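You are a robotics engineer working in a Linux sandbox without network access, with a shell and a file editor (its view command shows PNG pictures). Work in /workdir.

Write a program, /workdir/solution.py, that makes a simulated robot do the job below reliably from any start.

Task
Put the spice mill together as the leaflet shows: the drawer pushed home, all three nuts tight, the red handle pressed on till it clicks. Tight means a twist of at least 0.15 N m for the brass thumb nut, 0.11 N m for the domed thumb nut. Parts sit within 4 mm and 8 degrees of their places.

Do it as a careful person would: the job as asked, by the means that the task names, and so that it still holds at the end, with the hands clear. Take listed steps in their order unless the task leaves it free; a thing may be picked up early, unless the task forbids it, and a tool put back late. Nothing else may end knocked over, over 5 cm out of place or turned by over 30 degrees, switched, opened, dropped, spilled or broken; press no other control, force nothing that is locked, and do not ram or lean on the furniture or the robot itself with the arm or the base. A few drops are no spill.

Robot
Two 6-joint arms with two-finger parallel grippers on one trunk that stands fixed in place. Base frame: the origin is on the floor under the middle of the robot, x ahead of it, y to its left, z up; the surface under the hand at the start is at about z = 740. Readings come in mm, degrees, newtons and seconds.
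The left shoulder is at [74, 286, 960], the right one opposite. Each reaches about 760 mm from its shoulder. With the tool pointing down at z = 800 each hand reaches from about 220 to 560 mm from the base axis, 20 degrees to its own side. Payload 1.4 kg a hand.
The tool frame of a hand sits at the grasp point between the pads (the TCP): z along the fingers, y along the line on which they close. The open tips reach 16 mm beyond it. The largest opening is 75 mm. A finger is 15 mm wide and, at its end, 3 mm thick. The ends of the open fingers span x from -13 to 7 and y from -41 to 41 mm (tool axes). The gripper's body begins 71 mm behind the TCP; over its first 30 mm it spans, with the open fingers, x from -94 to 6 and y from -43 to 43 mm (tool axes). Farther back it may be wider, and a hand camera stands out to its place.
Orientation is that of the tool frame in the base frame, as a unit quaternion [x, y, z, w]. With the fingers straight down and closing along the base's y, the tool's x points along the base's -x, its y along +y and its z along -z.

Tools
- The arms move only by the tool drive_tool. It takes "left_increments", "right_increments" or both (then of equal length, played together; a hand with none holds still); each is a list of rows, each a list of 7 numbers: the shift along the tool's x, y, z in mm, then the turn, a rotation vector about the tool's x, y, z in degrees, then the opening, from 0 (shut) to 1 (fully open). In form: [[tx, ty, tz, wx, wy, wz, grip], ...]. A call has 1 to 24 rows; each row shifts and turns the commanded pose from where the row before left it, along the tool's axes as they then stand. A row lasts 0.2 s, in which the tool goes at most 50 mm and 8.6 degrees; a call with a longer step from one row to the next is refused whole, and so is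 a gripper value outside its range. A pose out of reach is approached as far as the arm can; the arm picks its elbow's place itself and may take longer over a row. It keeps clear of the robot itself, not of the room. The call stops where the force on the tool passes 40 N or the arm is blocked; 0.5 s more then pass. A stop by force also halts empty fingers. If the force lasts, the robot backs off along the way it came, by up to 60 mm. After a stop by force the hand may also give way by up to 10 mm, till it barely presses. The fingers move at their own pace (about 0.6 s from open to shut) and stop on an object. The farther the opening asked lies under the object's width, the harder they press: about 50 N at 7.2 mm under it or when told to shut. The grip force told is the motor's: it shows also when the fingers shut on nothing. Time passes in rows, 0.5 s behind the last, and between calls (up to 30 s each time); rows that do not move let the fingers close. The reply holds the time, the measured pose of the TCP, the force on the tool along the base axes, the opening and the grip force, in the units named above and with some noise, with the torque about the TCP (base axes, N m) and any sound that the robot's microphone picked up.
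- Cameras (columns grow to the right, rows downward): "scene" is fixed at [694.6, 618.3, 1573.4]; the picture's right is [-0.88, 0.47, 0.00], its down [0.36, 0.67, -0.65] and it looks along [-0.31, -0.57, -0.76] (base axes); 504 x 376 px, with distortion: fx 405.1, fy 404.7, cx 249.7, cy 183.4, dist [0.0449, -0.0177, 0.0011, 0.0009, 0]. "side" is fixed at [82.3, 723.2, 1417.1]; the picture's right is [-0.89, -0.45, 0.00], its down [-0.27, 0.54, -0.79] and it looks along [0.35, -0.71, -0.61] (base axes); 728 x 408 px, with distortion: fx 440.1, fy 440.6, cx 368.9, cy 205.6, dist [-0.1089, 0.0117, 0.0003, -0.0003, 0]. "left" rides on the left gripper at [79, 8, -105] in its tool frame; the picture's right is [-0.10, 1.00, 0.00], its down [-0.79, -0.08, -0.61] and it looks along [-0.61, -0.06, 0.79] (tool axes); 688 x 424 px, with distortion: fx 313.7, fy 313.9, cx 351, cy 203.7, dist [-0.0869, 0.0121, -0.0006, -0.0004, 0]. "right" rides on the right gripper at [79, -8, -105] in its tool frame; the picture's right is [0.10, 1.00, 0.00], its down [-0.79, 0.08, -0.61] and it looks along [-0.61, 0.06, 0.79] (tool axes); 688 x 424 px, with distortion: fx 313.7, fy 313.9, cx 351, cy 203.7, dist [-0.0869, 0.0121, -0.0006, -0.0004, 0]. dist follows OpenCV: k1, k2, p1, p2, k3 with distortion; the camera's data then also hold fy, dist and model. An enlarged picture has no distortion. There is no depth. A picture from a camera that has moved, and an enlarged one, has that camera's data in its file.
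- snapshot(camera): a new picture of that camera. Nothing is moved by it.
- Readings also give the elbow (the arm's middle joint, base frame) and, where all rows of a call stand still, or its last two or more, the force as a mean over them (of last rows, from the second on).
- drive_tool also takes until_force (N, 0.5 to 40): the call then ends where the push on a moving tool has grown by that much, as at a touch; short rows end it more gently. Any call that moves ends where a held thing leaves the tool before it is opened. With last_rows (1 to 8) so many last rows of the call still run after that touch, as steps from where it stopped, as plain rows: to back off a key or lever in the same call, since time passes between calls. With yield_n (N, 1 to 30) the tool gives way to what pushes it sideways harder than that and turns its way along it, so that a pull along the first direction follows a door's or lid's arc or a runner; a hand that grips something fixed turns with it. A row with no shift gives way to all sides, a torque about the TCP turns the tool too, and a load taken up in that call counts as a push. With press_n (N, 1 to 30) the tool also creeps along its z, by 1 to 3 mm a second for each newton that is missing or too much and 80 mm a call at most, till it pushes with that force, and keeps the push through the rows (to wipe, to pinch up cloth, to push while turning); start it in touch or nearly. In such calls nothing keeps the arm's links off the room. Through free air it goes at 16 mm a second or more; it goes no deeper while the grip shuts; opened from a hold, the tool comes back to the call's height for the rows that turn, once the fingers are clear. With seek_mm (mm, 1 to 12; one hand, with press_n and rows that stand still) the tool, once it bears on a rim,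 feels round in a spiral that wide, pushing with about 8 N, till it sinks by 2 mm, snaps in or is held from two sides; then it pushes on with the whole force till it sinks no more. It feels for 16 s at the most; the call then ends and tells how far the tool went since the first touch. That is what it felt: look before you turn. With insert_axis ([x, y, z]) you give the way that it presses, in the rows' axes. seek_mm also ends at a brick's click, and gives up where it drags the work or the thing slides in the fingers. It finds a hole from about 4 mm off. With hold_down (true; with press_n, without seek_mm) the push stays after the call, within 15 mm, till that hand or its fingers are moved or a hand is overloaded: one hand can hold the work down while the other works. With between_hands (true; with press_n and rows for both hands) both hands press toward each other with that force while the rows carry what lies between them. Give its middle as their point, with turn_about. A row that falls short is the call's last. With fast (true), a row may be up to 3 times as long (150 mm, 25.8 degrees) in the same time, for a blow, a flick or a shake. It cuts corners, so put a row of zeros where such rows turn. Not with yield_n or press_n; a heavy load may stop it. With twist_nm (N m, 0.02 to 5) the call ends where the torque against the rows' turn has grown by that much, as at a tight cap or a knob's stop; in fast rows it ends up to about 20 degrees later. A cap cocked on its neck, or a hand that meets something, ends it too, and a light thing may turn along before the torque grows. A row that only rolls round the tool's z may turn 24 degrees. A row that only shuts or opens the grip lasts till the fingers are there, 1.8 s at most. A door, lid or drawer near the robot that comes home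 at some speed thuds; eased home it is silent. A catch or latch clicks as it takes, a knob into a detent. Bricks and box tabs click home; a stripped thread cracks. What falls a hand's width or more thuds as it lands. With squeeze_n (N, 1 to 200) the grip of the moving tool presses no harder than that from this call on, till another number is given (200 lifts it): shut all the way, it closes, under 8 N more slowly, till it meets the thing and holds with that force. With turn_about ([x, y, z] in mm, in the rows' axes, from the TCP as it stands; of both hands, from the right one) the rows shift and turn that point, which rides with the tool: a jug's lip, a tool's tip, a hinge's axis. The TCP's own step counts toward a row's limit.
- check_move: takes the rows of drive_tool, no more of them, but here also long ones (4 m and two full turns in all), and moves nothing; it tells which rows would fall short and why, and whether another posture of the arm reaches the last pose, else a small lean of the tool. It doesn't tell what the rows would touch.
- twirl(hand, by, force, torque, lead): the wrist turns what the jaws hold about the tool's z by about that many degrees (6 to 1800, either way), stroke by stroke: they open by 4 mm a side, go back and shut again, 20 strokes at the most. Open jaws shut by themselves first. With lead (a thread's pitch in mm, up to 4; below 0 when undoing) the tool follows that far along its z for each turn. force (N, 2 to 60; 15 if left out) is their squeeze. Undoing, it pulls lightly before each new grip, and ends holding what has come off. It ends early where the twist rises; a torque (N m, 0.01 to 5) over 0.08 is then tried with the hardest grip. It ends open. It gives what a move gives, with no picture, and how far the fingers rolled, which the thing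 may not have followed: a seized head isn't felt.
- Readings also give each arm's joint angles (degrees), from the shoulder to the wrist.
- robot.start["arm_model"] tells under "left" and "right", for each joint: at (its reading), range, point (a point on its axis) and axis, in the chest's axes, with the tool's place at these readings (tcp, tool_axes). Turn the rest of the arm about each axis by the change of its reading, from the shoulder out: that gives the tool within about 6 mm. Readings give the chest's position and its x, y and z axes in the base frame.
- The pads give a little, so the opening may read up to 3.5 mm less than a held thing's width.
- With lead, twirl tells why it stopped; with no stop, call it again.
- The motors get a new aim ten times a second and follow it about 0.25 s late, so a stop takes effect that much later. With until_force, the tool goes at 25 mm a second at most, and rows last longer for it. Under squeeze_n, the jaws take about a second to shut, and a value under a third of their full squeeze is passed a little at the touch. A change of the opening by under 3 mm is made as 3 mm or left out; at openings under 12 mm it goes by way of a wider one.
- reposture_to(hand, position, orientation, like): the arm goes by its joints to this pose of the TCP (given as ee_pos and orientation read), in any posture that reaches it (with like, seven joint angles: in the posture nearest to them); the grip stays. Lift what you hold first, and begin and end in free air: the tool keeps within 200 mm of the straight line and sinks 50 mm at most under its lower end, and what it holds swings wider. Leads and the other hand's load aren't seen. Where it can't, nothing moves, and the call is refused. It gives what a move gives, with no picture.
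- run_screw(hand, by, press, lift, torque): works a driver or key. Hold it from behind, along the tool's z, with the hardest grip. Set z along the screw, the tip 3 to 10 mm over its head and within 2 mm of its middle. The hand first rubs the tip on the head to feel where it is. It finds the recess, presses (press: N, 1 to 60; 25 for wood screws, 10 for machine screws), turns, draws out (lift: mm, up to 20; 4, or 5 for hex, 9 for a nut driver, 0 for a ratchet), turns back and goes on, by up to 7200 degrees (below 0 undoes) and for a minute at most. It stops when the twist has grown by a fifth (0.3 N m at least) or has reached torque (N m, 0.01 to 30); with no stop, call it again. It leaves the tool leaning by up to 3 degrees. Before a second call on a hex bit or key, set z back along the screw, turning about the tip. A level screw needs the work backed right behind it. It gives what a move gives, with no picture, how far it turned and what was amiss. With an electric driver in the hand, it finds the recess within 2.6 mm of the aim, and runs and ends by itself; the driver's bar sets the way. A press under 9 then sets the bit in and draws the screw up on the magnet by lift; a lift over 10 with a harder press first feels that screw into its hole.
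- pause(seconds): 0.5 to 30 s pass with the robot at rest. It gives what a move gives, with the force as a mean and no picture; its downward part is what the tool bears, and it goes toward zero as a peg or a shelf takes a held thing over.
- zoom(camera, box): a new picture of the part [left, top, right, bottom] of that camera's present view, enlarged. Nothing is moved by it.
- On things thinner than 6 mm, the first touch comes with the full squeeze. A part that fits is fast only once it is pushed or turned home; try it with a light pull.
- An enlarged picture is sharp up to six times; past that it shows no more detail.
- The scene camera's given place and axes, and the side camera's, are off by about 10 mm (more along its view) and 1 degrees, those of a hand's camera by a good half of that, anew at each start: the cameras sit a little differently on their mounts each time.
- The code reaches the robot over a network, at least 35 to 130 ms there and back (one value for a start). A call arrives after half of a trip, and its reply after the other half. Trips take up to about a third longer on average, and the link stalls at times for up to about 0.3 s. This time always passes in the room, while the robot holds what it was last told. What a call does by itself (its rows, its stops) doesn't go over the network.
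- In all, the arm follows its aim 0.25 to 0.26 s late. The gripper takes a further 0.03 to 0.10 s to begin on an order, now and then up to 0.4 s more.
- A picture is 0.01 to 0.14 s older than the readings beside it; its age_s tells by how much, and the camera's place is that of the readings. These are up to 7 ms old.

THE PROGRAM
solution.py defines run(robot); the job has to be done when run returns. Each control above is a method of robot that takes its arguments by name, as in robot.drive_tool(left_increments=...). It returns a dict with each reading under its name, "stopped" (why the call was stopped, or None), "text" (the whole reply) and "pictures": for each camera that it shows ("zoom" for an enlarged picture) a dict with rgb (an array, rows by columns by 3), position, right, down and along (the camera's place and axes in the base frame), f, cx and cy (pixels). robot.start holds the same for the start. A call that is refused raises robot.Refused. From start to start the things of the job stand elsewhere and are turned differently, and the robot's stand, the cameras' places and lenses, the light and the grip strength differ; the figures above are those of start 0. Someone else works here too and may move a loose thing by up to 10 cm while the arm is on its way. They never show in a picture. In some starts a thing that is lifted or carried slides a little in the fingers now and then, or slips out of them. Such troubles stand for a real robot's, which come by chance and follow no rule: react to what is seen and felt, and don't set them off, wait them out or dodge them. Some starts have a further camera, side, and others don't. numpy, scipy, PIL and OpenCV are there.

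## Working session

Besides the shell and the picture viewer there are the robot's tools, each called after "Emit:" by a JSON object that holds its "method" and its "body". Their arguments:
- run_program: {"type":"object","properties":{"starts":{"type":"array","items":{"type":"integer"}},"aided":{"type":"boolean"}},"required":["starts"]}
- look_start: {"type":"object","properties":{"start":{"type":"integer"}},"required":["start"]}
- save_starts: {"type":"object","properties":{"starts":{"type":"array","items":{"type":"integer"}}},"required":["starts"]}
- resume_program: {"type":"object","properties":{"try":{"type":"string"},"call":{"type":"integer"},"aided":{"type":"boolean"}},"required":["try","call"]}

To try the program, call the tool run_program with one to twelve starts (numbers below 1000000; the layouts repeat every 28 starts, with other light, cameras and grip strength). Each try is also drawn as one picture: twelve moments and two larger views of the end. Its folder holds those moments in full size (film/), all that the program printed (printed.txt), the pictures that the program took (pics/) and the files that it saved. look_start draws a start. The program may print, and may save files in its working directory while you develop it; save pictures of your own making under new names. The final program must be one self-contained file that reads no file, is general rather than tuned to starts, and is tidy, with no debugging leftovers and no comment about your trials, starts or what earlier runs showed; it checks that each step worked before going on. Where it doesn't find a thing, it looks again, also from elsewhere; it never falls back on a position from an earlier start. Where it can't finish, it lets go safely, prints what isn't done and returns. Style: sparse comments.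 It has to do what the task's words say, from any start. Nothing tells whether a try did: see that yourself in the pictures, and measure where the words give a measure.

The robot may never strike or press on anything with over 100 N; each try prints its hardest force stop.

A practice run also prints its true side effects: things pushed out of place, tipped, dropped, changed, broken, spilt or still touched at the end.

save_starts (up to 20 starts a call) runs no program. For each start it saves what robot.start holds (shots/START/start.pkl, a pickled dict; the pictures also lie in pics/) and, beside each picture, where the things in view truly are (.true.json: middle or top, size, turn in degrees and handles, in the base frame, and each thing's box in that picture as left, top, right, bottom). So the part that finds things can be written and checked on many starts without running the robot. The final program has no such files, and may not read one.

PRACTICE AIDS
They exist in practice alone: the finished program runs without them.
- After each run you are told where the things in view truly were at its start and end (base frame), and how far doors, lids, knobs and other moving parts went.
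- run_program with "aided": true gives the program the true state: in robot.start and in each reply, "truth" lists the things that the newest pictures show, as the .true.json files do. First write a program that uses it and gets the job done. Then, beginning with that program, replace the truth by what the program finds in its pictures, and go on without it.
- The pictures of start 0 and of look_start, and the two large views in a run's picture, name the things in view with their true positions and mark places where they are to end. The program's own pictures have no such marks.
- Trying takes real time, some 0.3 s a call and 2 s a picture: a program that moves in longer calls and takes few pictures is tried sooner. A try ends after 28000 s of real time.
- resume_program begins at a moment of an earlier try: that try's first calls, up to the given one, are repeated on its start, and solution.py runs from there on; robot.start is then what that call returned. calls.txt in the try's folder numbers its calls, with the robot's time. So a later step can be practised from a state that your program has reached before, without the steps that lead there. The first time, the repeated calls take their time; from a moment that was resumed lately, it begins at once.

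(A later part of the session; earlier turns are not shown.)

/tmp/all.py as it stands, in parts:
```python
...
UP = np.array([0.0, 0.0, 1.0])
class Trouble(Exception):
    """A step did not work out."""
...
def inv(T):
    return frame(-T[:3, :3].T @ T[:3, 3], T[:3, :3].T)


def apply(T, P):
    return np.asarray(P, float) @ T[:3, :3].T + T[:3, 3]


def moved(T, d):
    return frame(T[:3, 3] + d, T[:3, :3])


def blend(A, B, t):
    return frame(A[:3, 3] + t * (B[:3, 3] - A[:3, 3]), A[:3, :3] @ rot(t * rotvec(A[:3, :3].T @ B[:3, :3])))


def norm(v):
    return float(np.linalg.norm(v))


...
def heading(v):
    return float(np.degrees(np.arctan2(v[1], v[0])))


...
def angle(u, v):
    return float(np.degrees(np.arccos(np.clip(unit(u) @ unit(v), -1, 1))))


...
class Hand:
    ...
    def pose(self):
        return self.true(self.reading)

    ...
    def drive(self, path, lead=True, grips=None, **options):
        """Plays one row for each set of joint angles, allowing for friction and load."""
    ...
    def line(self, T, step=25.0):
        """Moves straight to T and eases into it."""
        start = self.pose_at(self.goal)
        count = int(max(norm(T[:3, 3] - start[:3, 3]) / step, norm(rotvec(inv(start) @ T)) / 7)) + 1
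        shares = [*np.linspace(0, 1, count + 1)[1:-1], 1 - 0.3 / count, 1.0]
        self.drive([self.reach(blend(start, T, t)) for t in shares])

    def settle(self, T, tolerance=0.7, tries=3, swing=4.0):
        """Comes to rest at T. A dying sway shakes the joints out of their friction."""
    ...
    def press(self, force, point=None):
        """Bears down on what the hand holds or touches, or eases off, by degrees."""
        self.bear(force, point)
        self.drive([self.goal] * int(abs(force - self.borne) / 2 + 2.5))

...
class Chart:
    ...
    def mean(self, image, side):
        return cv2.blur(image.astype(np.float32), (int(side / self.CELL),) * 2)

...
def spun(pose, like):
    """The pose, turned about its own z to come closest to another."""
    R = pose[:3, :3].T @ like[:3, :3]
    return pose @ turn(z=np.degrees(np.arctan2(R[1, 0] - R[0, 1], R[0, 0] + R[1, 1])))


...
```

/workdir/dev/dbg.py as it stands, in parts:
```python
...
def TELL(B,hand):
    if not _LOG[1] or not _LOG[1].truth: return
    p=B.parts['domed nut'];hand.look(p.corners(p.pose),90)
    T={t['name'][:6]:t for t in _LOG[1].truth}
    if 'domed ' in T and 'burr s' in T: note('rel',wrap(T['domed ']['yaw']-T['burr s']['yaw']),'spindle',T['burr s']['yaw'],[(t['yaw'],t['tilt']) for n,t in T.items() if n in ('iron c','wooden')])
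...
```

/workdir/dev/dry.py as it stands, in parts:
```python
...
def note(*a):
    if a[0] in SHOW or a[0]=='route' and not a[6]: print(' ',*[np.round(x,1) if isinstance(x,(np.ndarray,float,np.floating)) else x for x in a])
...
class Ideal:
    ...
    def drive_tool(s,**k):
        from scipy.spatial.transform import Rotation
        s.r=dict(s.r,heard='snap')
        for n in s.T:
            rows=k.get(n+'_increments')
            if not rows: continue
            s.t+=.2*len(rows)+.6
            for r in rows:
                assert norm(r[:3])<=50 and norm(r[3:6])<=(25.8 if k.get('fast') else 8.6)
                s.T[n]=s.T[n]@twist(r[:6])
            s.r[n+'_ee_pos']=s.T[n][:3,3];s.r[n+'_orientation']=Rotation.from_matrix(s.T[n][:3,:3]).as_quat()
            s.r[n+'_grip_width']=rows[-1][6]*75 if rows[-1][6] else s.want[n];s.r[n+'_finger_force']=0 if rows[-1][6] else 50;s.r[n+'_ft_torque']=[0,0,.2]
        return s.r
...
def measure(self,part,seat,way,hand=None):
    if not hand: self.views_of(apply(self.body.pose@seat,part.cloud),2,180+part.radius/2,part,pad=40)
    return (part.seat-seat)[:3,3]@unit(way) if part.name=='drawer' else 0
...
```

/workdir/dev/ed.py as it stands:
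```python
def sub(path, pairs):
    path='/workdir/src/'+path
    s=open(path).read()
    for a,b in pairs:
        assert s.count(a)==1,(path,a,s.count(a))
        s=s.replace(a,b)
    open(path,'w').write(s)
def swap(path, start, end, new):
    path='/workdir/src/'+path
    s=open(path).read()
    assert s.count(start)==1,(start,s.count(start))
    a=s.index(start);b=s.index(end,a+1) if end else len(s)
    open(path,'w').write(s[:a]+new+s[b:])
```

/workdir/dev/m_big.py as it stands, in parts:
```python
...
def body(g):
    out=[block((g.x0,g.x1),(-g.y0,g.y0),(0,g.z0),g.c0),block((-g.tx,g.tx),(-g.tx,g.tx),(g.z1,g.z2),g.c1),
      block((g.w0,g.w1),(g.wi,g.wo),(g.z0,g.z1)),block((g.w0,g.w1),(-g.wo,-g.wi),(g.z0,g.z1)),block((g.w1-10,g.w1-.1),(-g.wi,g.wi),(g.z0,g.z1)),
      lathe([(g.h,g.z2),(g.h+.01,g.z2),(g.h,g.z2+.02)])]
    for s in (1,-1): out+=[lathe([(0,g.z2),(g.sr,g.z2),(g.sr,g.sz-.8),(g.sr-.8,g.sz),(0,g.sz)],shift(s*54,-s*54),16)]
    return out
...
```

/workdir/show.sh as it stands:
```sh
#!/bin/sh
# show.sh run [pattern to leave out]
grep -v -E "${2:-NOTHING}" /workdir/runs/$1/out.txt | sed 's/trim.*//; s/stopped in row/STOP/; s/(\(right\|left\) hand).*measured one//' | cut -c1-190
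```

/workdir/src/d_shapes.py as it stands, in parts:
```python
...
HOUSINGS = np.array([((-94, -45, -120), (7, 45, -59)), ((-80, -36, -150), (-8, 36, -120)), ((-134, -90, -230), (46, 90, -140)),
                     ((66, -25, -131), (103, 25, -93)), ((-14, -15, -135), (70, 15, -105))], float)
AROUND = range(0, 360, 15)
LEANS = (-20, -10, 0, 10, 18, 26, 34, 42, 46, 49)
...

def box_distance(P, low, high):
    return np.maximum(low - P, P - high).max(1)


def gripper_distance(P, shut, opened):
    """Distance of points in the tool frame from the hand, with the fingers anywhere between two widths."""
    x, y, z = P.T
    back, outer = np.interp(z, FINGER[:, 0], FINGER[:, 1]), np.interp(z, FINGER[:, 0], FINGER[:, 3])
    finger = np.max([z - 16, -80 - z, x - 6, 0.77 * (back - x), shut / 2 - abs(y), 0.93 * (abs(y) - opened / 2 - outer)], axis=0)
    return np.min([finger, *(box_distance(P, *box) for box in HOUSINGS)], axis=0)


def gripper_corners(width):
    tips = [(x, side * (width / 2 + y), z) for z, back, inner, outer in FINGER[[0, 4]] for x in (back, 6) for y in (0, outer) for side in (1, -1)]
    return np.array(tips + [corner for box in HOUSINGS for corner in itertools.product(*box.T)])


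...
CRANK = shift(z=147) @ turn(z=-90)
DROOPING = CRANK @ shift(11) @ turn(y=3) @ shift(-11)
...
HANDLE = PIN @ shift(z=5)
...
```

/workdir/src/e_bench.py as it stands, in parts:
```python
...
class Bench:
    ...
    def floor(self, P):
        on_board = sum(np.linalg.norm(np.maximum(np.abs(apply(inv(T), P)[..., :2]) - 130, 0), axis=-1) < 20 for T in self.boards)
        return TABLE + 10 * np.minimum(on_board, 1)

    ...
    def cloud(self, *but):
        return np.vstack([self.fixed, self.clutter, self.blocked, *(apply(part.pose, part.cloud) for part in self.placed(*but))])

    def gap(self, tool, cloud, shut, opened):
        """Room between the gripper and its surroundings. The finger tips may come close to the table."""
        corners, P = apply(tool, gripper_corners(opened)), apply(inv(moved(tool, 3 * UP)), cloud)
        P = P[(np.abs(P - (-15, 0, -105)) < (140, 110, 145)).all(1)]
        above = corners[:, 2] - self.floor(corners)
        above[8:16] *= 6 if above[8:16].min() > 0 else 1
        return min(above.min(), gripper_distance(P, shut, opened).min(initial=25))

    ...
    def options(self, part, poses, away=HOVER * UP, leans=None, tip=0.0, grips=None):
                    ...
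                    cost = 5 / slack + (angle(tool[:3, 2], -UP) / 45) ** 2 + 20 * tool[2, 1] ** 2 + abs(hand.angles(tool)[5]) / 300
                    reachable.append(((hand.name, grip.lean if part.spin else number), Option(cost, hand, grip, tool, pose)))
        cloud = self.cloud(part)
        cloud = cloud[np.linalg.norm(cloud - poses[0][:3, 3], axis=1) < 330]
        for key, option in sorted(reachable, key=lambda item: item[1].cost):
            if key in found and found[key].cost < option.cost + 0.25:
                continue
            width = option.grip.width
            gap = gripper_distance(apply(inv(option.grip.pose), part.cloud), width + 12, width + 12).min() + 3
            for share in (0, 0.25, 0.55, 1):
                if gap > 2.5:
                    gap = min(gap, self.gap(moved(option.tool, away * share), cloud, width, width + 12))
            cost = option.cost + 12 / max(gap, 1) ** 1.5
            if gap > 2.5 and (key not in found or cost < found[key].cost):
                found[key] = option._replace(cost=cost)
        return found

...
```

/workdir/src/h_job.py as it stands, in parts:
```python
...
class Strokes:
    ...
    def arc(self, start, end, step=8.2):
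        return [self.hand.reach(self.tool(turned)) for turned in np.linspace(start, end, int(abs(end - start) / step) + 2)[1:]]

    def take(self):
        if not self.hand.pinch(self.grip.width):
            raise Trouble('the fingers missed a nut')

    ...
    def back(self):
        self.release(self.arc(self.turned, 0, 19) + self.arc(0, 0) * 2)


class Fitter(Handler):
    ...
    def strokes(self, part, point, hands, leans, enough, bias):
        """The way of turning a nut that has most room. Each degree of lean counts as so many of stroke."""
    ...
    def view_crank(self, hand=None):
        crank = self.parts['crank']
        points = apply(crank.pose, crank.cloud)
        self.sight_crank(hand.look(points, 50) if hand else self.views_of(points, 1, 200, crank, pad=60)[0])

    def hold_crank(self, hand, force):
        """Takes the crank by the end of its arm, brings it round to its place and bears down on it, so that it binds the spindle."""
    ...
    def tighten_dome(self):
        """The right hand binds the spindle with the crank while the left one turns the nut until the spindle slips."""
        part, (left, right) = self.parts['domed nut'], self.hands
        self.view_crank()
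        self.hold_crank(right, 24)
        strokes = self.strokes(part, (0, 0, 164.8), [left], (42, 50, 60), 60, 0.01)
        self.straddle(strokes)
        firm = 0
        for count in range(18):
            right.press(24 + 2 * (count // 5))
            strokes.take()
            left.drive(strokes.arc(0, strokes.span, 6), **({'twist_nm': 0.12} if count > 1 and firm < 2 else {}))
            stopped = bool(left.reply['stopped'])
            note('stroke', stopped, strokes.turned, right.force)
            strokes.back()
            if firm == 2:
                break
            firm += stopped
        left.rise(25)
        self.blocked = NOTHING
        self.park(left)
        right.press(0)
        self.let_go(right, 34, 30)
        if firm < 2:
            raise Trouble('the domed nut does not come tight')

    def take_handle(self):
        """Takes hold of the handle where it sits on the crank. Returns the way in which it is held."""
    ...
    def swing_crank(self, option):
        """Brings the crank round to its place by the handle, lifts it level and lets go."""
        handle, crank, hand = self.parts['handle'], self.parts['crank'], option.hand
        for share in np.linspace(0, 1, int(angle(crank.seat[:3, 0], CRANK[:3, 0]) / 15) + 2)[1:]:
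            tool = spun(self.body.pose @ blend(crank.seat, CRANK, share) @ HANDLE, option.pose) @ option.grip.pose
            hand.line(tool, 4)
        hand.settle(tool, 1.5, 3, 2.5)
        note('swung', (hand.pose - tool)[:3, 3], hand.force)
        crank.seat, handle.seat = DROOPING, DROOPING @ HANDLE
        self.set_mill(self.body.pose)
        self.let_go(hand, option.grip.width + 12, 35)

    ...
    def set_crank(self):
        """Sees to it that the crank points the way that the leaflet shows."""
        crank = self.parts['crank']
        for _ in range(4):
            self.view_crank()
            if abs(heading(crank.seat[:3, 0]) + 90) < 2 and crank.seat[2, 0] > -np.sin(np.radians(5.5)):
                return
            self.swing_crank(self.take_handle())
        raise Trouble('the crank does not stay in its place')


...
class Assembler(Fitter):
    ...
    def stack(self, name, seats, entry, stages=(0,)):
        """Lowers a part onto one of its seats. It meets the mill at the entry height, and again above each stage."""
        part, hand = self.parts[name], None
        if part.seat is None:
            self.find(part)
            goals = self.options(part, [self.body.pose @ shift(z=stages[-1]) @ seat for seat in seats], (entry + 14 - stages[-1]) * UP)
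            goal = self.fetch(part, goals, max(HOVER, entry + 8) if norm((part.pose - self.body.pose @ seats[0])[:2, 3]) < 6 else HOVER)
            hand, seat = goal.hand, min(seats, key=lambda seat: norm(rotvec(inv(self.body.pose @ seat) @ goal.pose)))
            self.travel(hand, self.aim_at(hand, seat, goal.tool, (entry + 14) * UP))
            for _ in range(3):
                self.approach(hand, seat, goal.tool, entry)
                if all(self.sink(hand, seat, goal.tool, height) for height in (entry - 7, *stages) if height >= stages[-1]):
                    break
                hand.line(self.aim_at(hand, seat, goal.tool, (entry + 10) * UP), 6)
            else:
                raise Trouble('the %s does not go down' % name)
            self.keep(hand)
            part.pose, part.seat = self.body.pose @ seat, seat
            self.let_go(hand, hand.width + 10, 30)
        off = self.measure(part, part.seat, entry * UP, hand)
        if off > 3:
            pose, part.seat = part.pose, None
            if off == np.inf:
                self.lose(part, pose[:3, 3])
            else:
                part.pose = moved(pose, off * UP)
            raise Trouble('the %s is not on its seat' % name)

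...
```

```bash
cd /workdir; ./show.sh 030_start1 '>>|mill \[|load ' ; python3 -c "
import pstats
pstats.Stats('/tmp/prof1').sort_stats('cumtime').print_stats(40)" | cut -c1-130 | tail -44
```

```text
[653 1515s] crank 0.74 -105.45 [ -0.16   0.01 147.18] droop 1.18 2
[653 1515s] hold 34 1.42
[655 1518s] crank 0.76 -105.46 [ -0.18   0.04 147.2 ] droop 2.38 2
[660 1529s] held 13.2 [ -3.28  -0.77 -10.24] [ 1.6  1.4 15.7]
[660 1529s] strokes left 50 -32 60
[664 1539s] P 22 [ 1.1  0.7 15.1] 13.2 [ 411.21 -245.99  880.53]
[668 1546s] rel 134.0 spindle 149.0 [(-89.0, 0), (-91.0, 8)]
[670 1548s] stroke 0.2 True 2.52 0.01 0.05
[672 1550s] rel 134.0 spindle 149.0 [(-89.0, 0), (-91.0, 6)]
[673 1554s] P 30 [ 0.9  0.2 26.2] 13.2 [ 407.42 -247.14  874.32]
[677 1561s] rel 134.0 spindle 88.0 [(-89.0, 0), (-92.0, 9)]
[679 1563s] stroke 0.2 True 3.88 0.0 -0.04
[681 1565s] rel 134.0 spindle 88.0 [(-89.0, 0), (-92.0, 6)]
[687 1577s] === state 17 cpu 4
[687 1577s] ===== step 18 put the handle on
[689 1580s] crank 0.75 -92.45 [  0.03  -0.1  147.59] droop 3.79 2
[689 1580s] route handle right -50 2.11 2.26 True [ 411.02 -241.69  890.83] 1.0
[691 1586s] examine handle [0.79] [ 388.93 -334.1   763.96] [-1.14 -1.28  0.74] -0.0
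[696 1595s] pick handle right -50 off [ 0.71 -1.41  2.47] width 24.6
[705 1614s] above [ 0.75  0.62 16.86]
[709 1622s] above [-1.42 -1.55 18.57]
[713 1630s] above [-0.79 -1.98 16.84]
[714 1633s] sink 8 [-1.34  0.18  4.75]
[715 1634s] sink 1 [-0.99  0.78 -2.48]
[719 1638s] on mill handle 0.21 [ -3.87 -88.14 151.22] [-0.24 -0.01 -0.06]
[723 1644s] on mill handle 0.64 [ -6.59 -88.25 148.42] [ 0.41 -4.49 -0.71]
[723 1644s] on mill handle 0.17 [ -4.51 -88.44 154.23] [-0.05 -1.06 -0.19]
[723 1644s] on mill handle 0.19 [ -3.4  -88.24 169.03] [-0.05  0.41  0.09]
[723 1644s] === state 18 cpu 9
[723 1644s] ===== step 19 press the handle home
[725 1648s] crank 0.64 -95.16 [  0.1   -0.28 147.52] droop 3.82 2
[729 1655s] press 10 9 [ 398.3  -244.8   902.53] [1.1 0.1 5.5]
[730 1657s] press 10 12 [ 396.58 -244.48  901.23] [0.  0.7 6.1]
[731 1658s] press 10 15 [ 394.61 -244.52  899.66] [1.2 0.8 9.3]
[732 1660s] press 10 18 [ 392.19 -244.16  898.75] [ 1.   1.8 12.2]
[733 1661s] press 10 21 [ 389.79 -243.12  897.24] [ 1.   1.3 14.2]
[738 1674s] swung [-15.97   0.05  -4.96] [-3.3  0.1 -2. ]
[741 1678s] === state 19 cpu 10
[741 1678s] ===== step 20 turn the crank to its place
[743 1680s] crank 0.65 -98.13 [  0.2   -0.1  147.89] droop 5.71 2
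[745 1683s] crank 0.59 -97.62 [  0.06  -0.14 147.69] droop 3.96 2
[752 1698s] swung [-7.81 -0.81 -4.67] [-1.3  0.5 -2.8]
[757 1704s] crank 0.69 -93.19 [  0.06  -0.11 147.56] droop 3.87 2
[759 1706s] crank 0.61 -93.51 [  0.11  -0.12 147.43] droop 3.64 2
[766 1722s] swung [-4.46 -0.92 -4.18] [-1.1 -0.6 -2.1]
[771 1727s] crank 0.68 -89.48 [  0.07  -0.09 147.59] droop 3.53 2
[771 1727s] === state 20 cpu 15
[771 1727s] ===== step 21 check the drawer and clear the hands
[775 1734s] on mill drawer 0.67 [-63.3   -0.31  12.11] [ 0.09 -1.19  0.35]
[775 1734s] on mill drawer 0.67 [-63.36  -0.27  12.14] [ 0.14 -1.21  0.41]
[775 1734s] on mill drawer 0.67 [-63.46  -0.26  12.11] [ 0.15 -1.05  0.49]
[775 1734s] on mill drawer 0.51 [-66.61   0.19  12.42] [-0.3   2.76 -0.67]
[775 1734s] on mill drawer 0.17 [-94.22   0.23  12.07] [ 0.61 -0.89  0.5 ]
[775 1734s] on mill drawer 0.19 [-98.5    0.24  12.13] [-0.7  -2.67 -0.94]
[775 1734s] on mill drawer 0.25 [-107.73   -0.24   11.91] [-0.27  2.65 -0.65]
[776 1740s] === state 21 cpu 18

   ncalls  tottime  percall  cumtime  percall filename:lineno(function)
    390/1    0.064    0.000   75.720   75.720 {built-in method builtins.exec}
        1    0.001    0.001   75.720   75.720 dry.py:1(<module>)
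        1    0.000    0.000   74.434   74.434 all:2110(work)
       20    0.001    0.000   74.434    3.722 all:2097(attempt)
      110    0.627    0.006   53.810    0.489 all:992(options)
    41297    9.938    0.000   49.525    0.001 all:944(gap)
       14    0.001    0.000   35.565    2.540 all:1564(fetch)
        1    0.000    0.000   35.473   35.473 all:2008(fit_drawer)
        1    0.000    0.000   35.153   35.153 all:1946(slide_drawer)
       15    0.002    0.000   33.362    2.224 all:1069(route)
        3    0.384    0.128   24.507    8.169 all:1040(rests)
       11    0.002    0.000   22.544    2.049 all:2037(stack)
   756562   21.390    0.000   21.390    0.000 {method 'reduce' of 'numpy.ufunc' objects}
    52168    1.682    0.000   21.252    0.000 all:727(gripper_distance)
        2    0.000    0.000   20.670   10.335 all:1934(make_room)
   313008    0.624    0.000   16.269    0.000 all:732(<genexpr>)
   260840    4.471    0.000   15.645    0.000 all:723(box_distance)
   261611    0.163    0.000   11.177    0.000 {method 'max' of 'numpy.ndarray' objects}
        7    0.002    0.000   10.879    1.554 all:1815(tighten_dome)
    90475    0.583    0.000   10.263    0.000 all:272(angles)
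       70    0.274    0.004    9.978    0.143 all:952(travel)
    41943    0.095    0.000    8.785    0.000 {method 'all' of 'numpy.ndarray' objects}
    73150    0.060    0.000    8.261    0.000 all:277(slack)
     6521    0.375    0.000    7.531    0.001 all:958(room)
   197919    7.356    0.000    7.428    0.000 all:52(apply)
        6    0.001    0.000    7.058    1.176 all:1066(ease)
       10    0.067    0.007    5.903    0.590 all:1702(strokes)
    92041    2.283    0.000    5.078    0.000 all:135(inverse)
    43280    0.330    0.000    4.188    0.000 all:916(floor)
    43284    0.273    0.000    3.858    0.000 {built-in method builtins.sum}
    68256    0.691    0.000    3.700    0.000 all:154(levers)
        2    0.001    0.000    3.655    1.827 all:1730(tighten_brass)
   129840    0.910    0.000    3.585    0.000 all:917(<genexpr>)
    86772    0.922    0.000    3.541    0.000 all:124(plane)
   335546    1.675    0.000    3.367    0.000 all:48(inv)
        2    0.009    0.005    3.242    1.621 all:1918(choose_place)
       10    0.000    0.000    3.071    0.307 all:1721(straddle)
   528763    0.995    0.000    2.864    0.000 all:28(frame)
```

```bash
cd /workdir/dev
python3 - <<'E'
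from ed import *
sub('d_shapes.py',[('''def box_distance(P, low, high):
    return np.maximum(low - P, P - high).max(1)


''',''),
('''    """Distance of points in the tool frame from the hand, with the fingers anywhere between two widths."""
    x, y, z = P.T
''','''    """Least distance of points (columns, in the tool frame) from the hand, with the fingers anywhere between two widths."""
    x, y, z = P
'''),
('''    return np.min([finger, *(box_distance(P, *box) for box in HOUSINGS)], axis=0)
''','''    return min(finger.min(initial=25), (np.abs(P - HOUSINGS.mean(1)[..., None]) - HALF_HOUSINGS).max(1).min(initial=25))
'''),
("AROUND = range","HALF_HOUSINGS = np.ptp(HOUSINGS, axis=1)[..., None] / 2\nAROUND = range"),
("def gripper_corners(width):","@functools.lru_cache(8)\ndef gripper_corners(width):")])
sub('e_bench.py',[('''        corners, P = apply(tool, gripper_corners(opened)), apply(inv(moved(tool, 3 * UP)), cloud)
        P = P[(np.abs(P - (-15, 0, -105)) < (140, 110, 145)).all(1)]
''','''        corners, back = apply(tool, gripper_corners(opened)), inv(moved(tool, 3 * UP))
        x, y, z = P = back[:3, :3] @ cloud.T + back[:3, 3:]
        P = P.compress((np.abs(x + 15) < 140) & (np.abs(y) < np.where(z > -115, 70, 110)) & (np.abs(z + 105) < 145), axis=1)
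'''),
("gripper_distance(P, shut, opened).min(initial=25))","gripper_distance(P, shut, opened))"),
("gap = gripper_distance(apply(inv(option.grip.pose), part.cloud), width + 12, width + 12).min() + 3",
 "gap = gripper_distance(apply(inv(option.grip.pose), part.cloud).T, width + 12, width + 12) + 3"),
('''        on_board = sum(np.linalg.norm(np.maximum(np.abs(apply(inv(T), P)[..., :2]) - 130, 0), axis=-1) < 20 for T in self.boards)
''','''        on_board = sum((np.maximum(np.abs((P - T[:3, 3]) @ T[:3, :2]) - 130, 0) ** 2) @ (1, 1) < 400 for T in self.boards)
''')])
sub('h_job.py',[('''        for count in range(18):
            right.press(24 + 2 * (count // 5))
            strokes.take()
            left.drive(strokes.arc(0, strokes.span, 6), **({'twist_nm': 0.12} if count > 1 and firm < 2 else {}))
            stopped = bool(left.reply['stopped'])
            note('stroke', stopped, strokes.turned, right.force)
            strokes.back()
            if firm == 2:
                break
            firm += stopped
''','''        for count in range(18):
            right.press(22 + count // 2)
            strokes.take()
            left.drive(strokes.arc(0, strokes.span, 6), twist_nm=0.17)
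            firm = firm + 1 if left.reply['stopped'] else 0
            note('stroke', firm, strokes.turned, right.force)
            strokes.back()
            TELL(self, left) if firm == 3 else 0
            if firm == 3:
                break
'''),
("        if firm < 2:\n","        if firm < 3:\n"),
("self.hold_crank(right, 24)","self.hold_crank(right, 22)"),
("turns the nut until the spindle slips.","turns the nut until the twist stops it."),
('''        """Brings the crank round to its place by the handle, lifts it level and lets go."""
        handle, crank, hand = self.parts['handle'], self.parts['crank'], option.hand
        for share in np.linspace(0, 1, int(angle(crank.seat[:3, 0], CRANK[:3, 0]) / 15) + 2)[1:]:
            tool = spun(self.body.pose @ blend(crank.seat, CRANK, share) @ HANDLE, option.pose) @ option.grip.pose
            hand.line(tool, 4)
        hand.settle(tool, 1.5, 3, 2.5)
''','''        """Brings the crank round to its place by the handle, leading it by as much as it lags, and lets go."""
        handle, crank, hand = self.parts['handle'], self.parts['crank'], option.hand
        for share in np.linspace(0, 1, int(angle(crank.seat[:3, 0], DROOPING[:3, 0]) / 15) + 2)[1:]:
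            tool = spun(self.body.pose @ blend(crank.seat, DROOPING, share) @ HANDLE, option.pose) @ option.grip.pose
            hand.line(tool, 4)
        lead, across = 0.0, self.body.pose[:3, 0]
        for _ in range(10):
            lag = (tool - hand.pose)[:3, 3] @ across
            note('lag', lag, lead, (tool - hand.pose)[:3, 3], hand.force)
            if abs(lag) < 1.3 or abs(lead) > 35:
                break
            lead += np.clip(lag + 1.5 * np.sign(lag), -8, 8)
            hand.line(moved(tool, lead * across), 3)
'''),
('''        for _ in range(4):
            self.view_crank()
            if abs(heading(crank.seat[:3, 0]) + 90) < 2 and crank.seat[2, 0] > -np.sin(np.radians(5.5)):
                return
            self.swing_crank(self.take_handle())
        raise Trouble('the crank does not stay in its place')
''','''        for allowed in (1.7, 1.7, 2.5, 5):
            self.view_crank()
            if abs(heading(crank.seat[:3, 0]) + 90) < allowed:
                return
            self.swing_crank(self.take_handle())
        raise Trouble('the crank does not stay in its place')
'''),
('''        off = self.measure(part, part.seat, entry * UP, hand)
''','''        if name == 'handle':
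            self.view_crank(hand)
        off = self.measure(part, part.seat, entry * UP, hand)
''')])
E
sed -i "s/s.r=dict(s.r,heard='snap')/s.r=dict(s.r,heard='snap',stopped='twist' if k.get('twist_nm') and 'left_increments' in k else None)/" dry.py
export OMP_NUM_THREADS=1; cat /tmp/dry1.txt /tmp/dry2.txt;  python3 dry.py 1 > /tmp/d1 & python3 -m cProfile -o /tmp/prof2 dry.py 2; wait; cat /tmp/d1; python3 -c "
import pstats
pstats.Stats('/tmp/prof2').sort_stats('tottime').print_stats(14)" | cut -c1-130 | tail -18
```

```text
start 1
  route domed nut right 0 0.6 0.6 False [ 485. -332.  750.] 1.0
  route wheel right 10 0.6 0.6 False [380.  13. 740.] 1.0
  route drawer right 0 0.9 0.8 False [ 361.9 -180.7  740. ] 1.0
  strokes right 0 152 128
  strokes right 0 64 172
  strokes right 0 132 220
  hold 34 1.6
  strokes left 50 -36 60
Trouble: the domed nut does not come tight
  TROUBLE Trouble('the domed nut does not come tight') tighten_dome:1839 < attempt:2103
  hold 34 1.7
  strokes left 50 -36 60
Trouble: the domed nut does not come tight
  TROUBLE Trouble('the domed nut does not come tight') tighten_dome:1839 < attempt:2103
  hold 34 1.7
  strokes left 50 -36 60
Trouble: the domed nut does not come tight
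  TROUBLE Trouble('the domed nut does not come tight') tighten_dome:1839 < attempt:2103
  hold 34 1.7
  strokes left 50 -36 60
Trouble: the domed nut does not come tight
  TROUBLE Trouble('the domed nut does not come tight') tighten_dome:1839 < attempt:2103
  hold 34 1.7
  strokes left 50 -36 60
Trouble: the domed nut does not come tight
  TROUBLE Trouble('the domed nut does not come tight') tighten_dome:1839 < attempt:2103
  hold 34 1.7
  strokes left 50 -36 60
Trouble: the domed nut does not come tight
  TROUBLE Trouble('the domed nut does not come tight') tighten_dome:1839 < attempt:2103
  hold 34 1.7
  strokes left 50 -36 60
Trouble: the domed nut does not come tight
  TROUBLE Trouble('the domed nut does not come tight') tighten_dome:1839 < attempt:2103
Not done: tighten the domed nut; put the handle on; press the handle home; turn the crank to its place; check the drawer and clear the hands
  robot time 2128, pictures 64, cpu 75 [ 420.27 -167.6   740.  ] 0
start 2
  route first brass nut right 0 0.6 0.5 False [ 324. -355.  750.] 1.0
  route ring burr right 0 0.6 0.6 False [ 324. -265.  740.] 1.0
  strokes right 0 172 148
  strokes right 0 64 160
  strokes right 0 148 220
  hold 34 1.4
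  strokes left 42 -64 60
Trouble: the domed nut does not come tight
  TROUBLE Trouble('the domed nut does not come tight') tighten_dome:1839 < attempt:2103
  hold 34 1.5
  strokes left 42 -64 60
Trouble: the domed nut does not come tight
  TROUBLE Trouble('the domed nut does not come tight') tighten_dome:1839 < attempt:2103
  hold 34 1.5
  strokes left 42 -64 60
Trouble: the domed nut does not come tight
  TROUBLE Trouble('the domed nut does not come tight') tighten_dome:1839 < attempt:2103
  hold 34 1.5
  strokes left 42 -64 60
Trouble: the domed nut does not come tight
  TROUBLE Trouble('the domed nut does not come tight') tighten_dome:1839 < attempt:2103
  hold 34 1.5
  strokes left 42 -64 60
Trouble: the domed nut does not come tight
  TROUBLE Trouble('the domed nut does not come tight') tighten_dome:1839 < attempt:2103
  hold 34 1.5
  strokes left 42 -64 60
Trouble: the domed nut does not come tight
  TROUBLE Trouble('the domed nut does not come tight') tighten_dome:1839 < attempt:2103
  hold 34 1.5
  strokes left 42 -64 60
Trouble: the domed nut does not come tight
  TROUBLE Trouble('the domed nut does not come tight') tighten_dome:1839 < attempt:2103
Not done: tighten the domed nut; put the handle on; press the handle home; turn the crank to its place; check the drawer and clear the hands
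  robot time 2076, pictures 62, cpu 65 [318.83 -99.38 740.  ] 0
start 2
  route first brass nut right 0 0.6 0.5 False [ 324. -355.  750.] 1.0
  route ring burr right 0 0.6 0.6 False [ 324. -265.  740.] 1.0
  strokes right 0 172 148
  strokes right 0 64 160
  strokes right 0 148 220
  hold 34 1.4
  strokes left 42 -64 60
The mill is put together.
  robot time 995, pictures 52, cpu 45 [318.83 -99.38 740.  ] 0
start 1
  route domed nut right 0 0.6 0.6 False [ 485. -332.  750.] 1.0
  route wheel right 10 0.6 0.6 False [380.  13. 740.] 1.0
  route drawer right 0 0.9 0.8 False [ 361.9 -180.7  740. ] 1.0
  strokes right 0 152 128
  strokes right 0 64 172
  strokes right 0 132 220
  hold 34 1.6
  strokes left 50 -36 60
  route handle right 180 0.7 0.6 False [391.7 -13.7 753.1] 0.0
The mill is put together.
  robot time 1056, pictures 55, cpu 45 [ 420.27 -167.6   740.  ] 0

   ncalls  tottime  percall  cumtime  percall filename:lineno(function)
    37557    7.837    0.000   18.360    0.000 all:942(gap)
    47823    3.700    0.000    9.001    0.000 all:724(gripper_distance)
   443051    3.045    0.000    3.045    0.000 {method 'reduce' of 'numpy.ufunc' objects}
    80780    2.806    0.000    6.362    0.000 all:135(inverse)
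   168265    2.144    0.000    2.144    0.000 {Rodrigues}
   118809    1.496    0.000    1.496    0.000 all:915(<genexpr>)
   215443    1.267    0.000    2.537    0.000 all:48(inv)
    76027    1.112    0.000    4.256    0.000 all:124(plane)
   375893    0.893    0.000    2.553    0.000 all:28(frame)
    65102    0.873    0.000    4.701    0.000 all:154(levers)
       54    0.766    0.014   32.448    0.601 all:991(options)
    95646    0.747    0.000    0.747    0.000 {built-in method numpy._core._multiarray_umath.interp}
```

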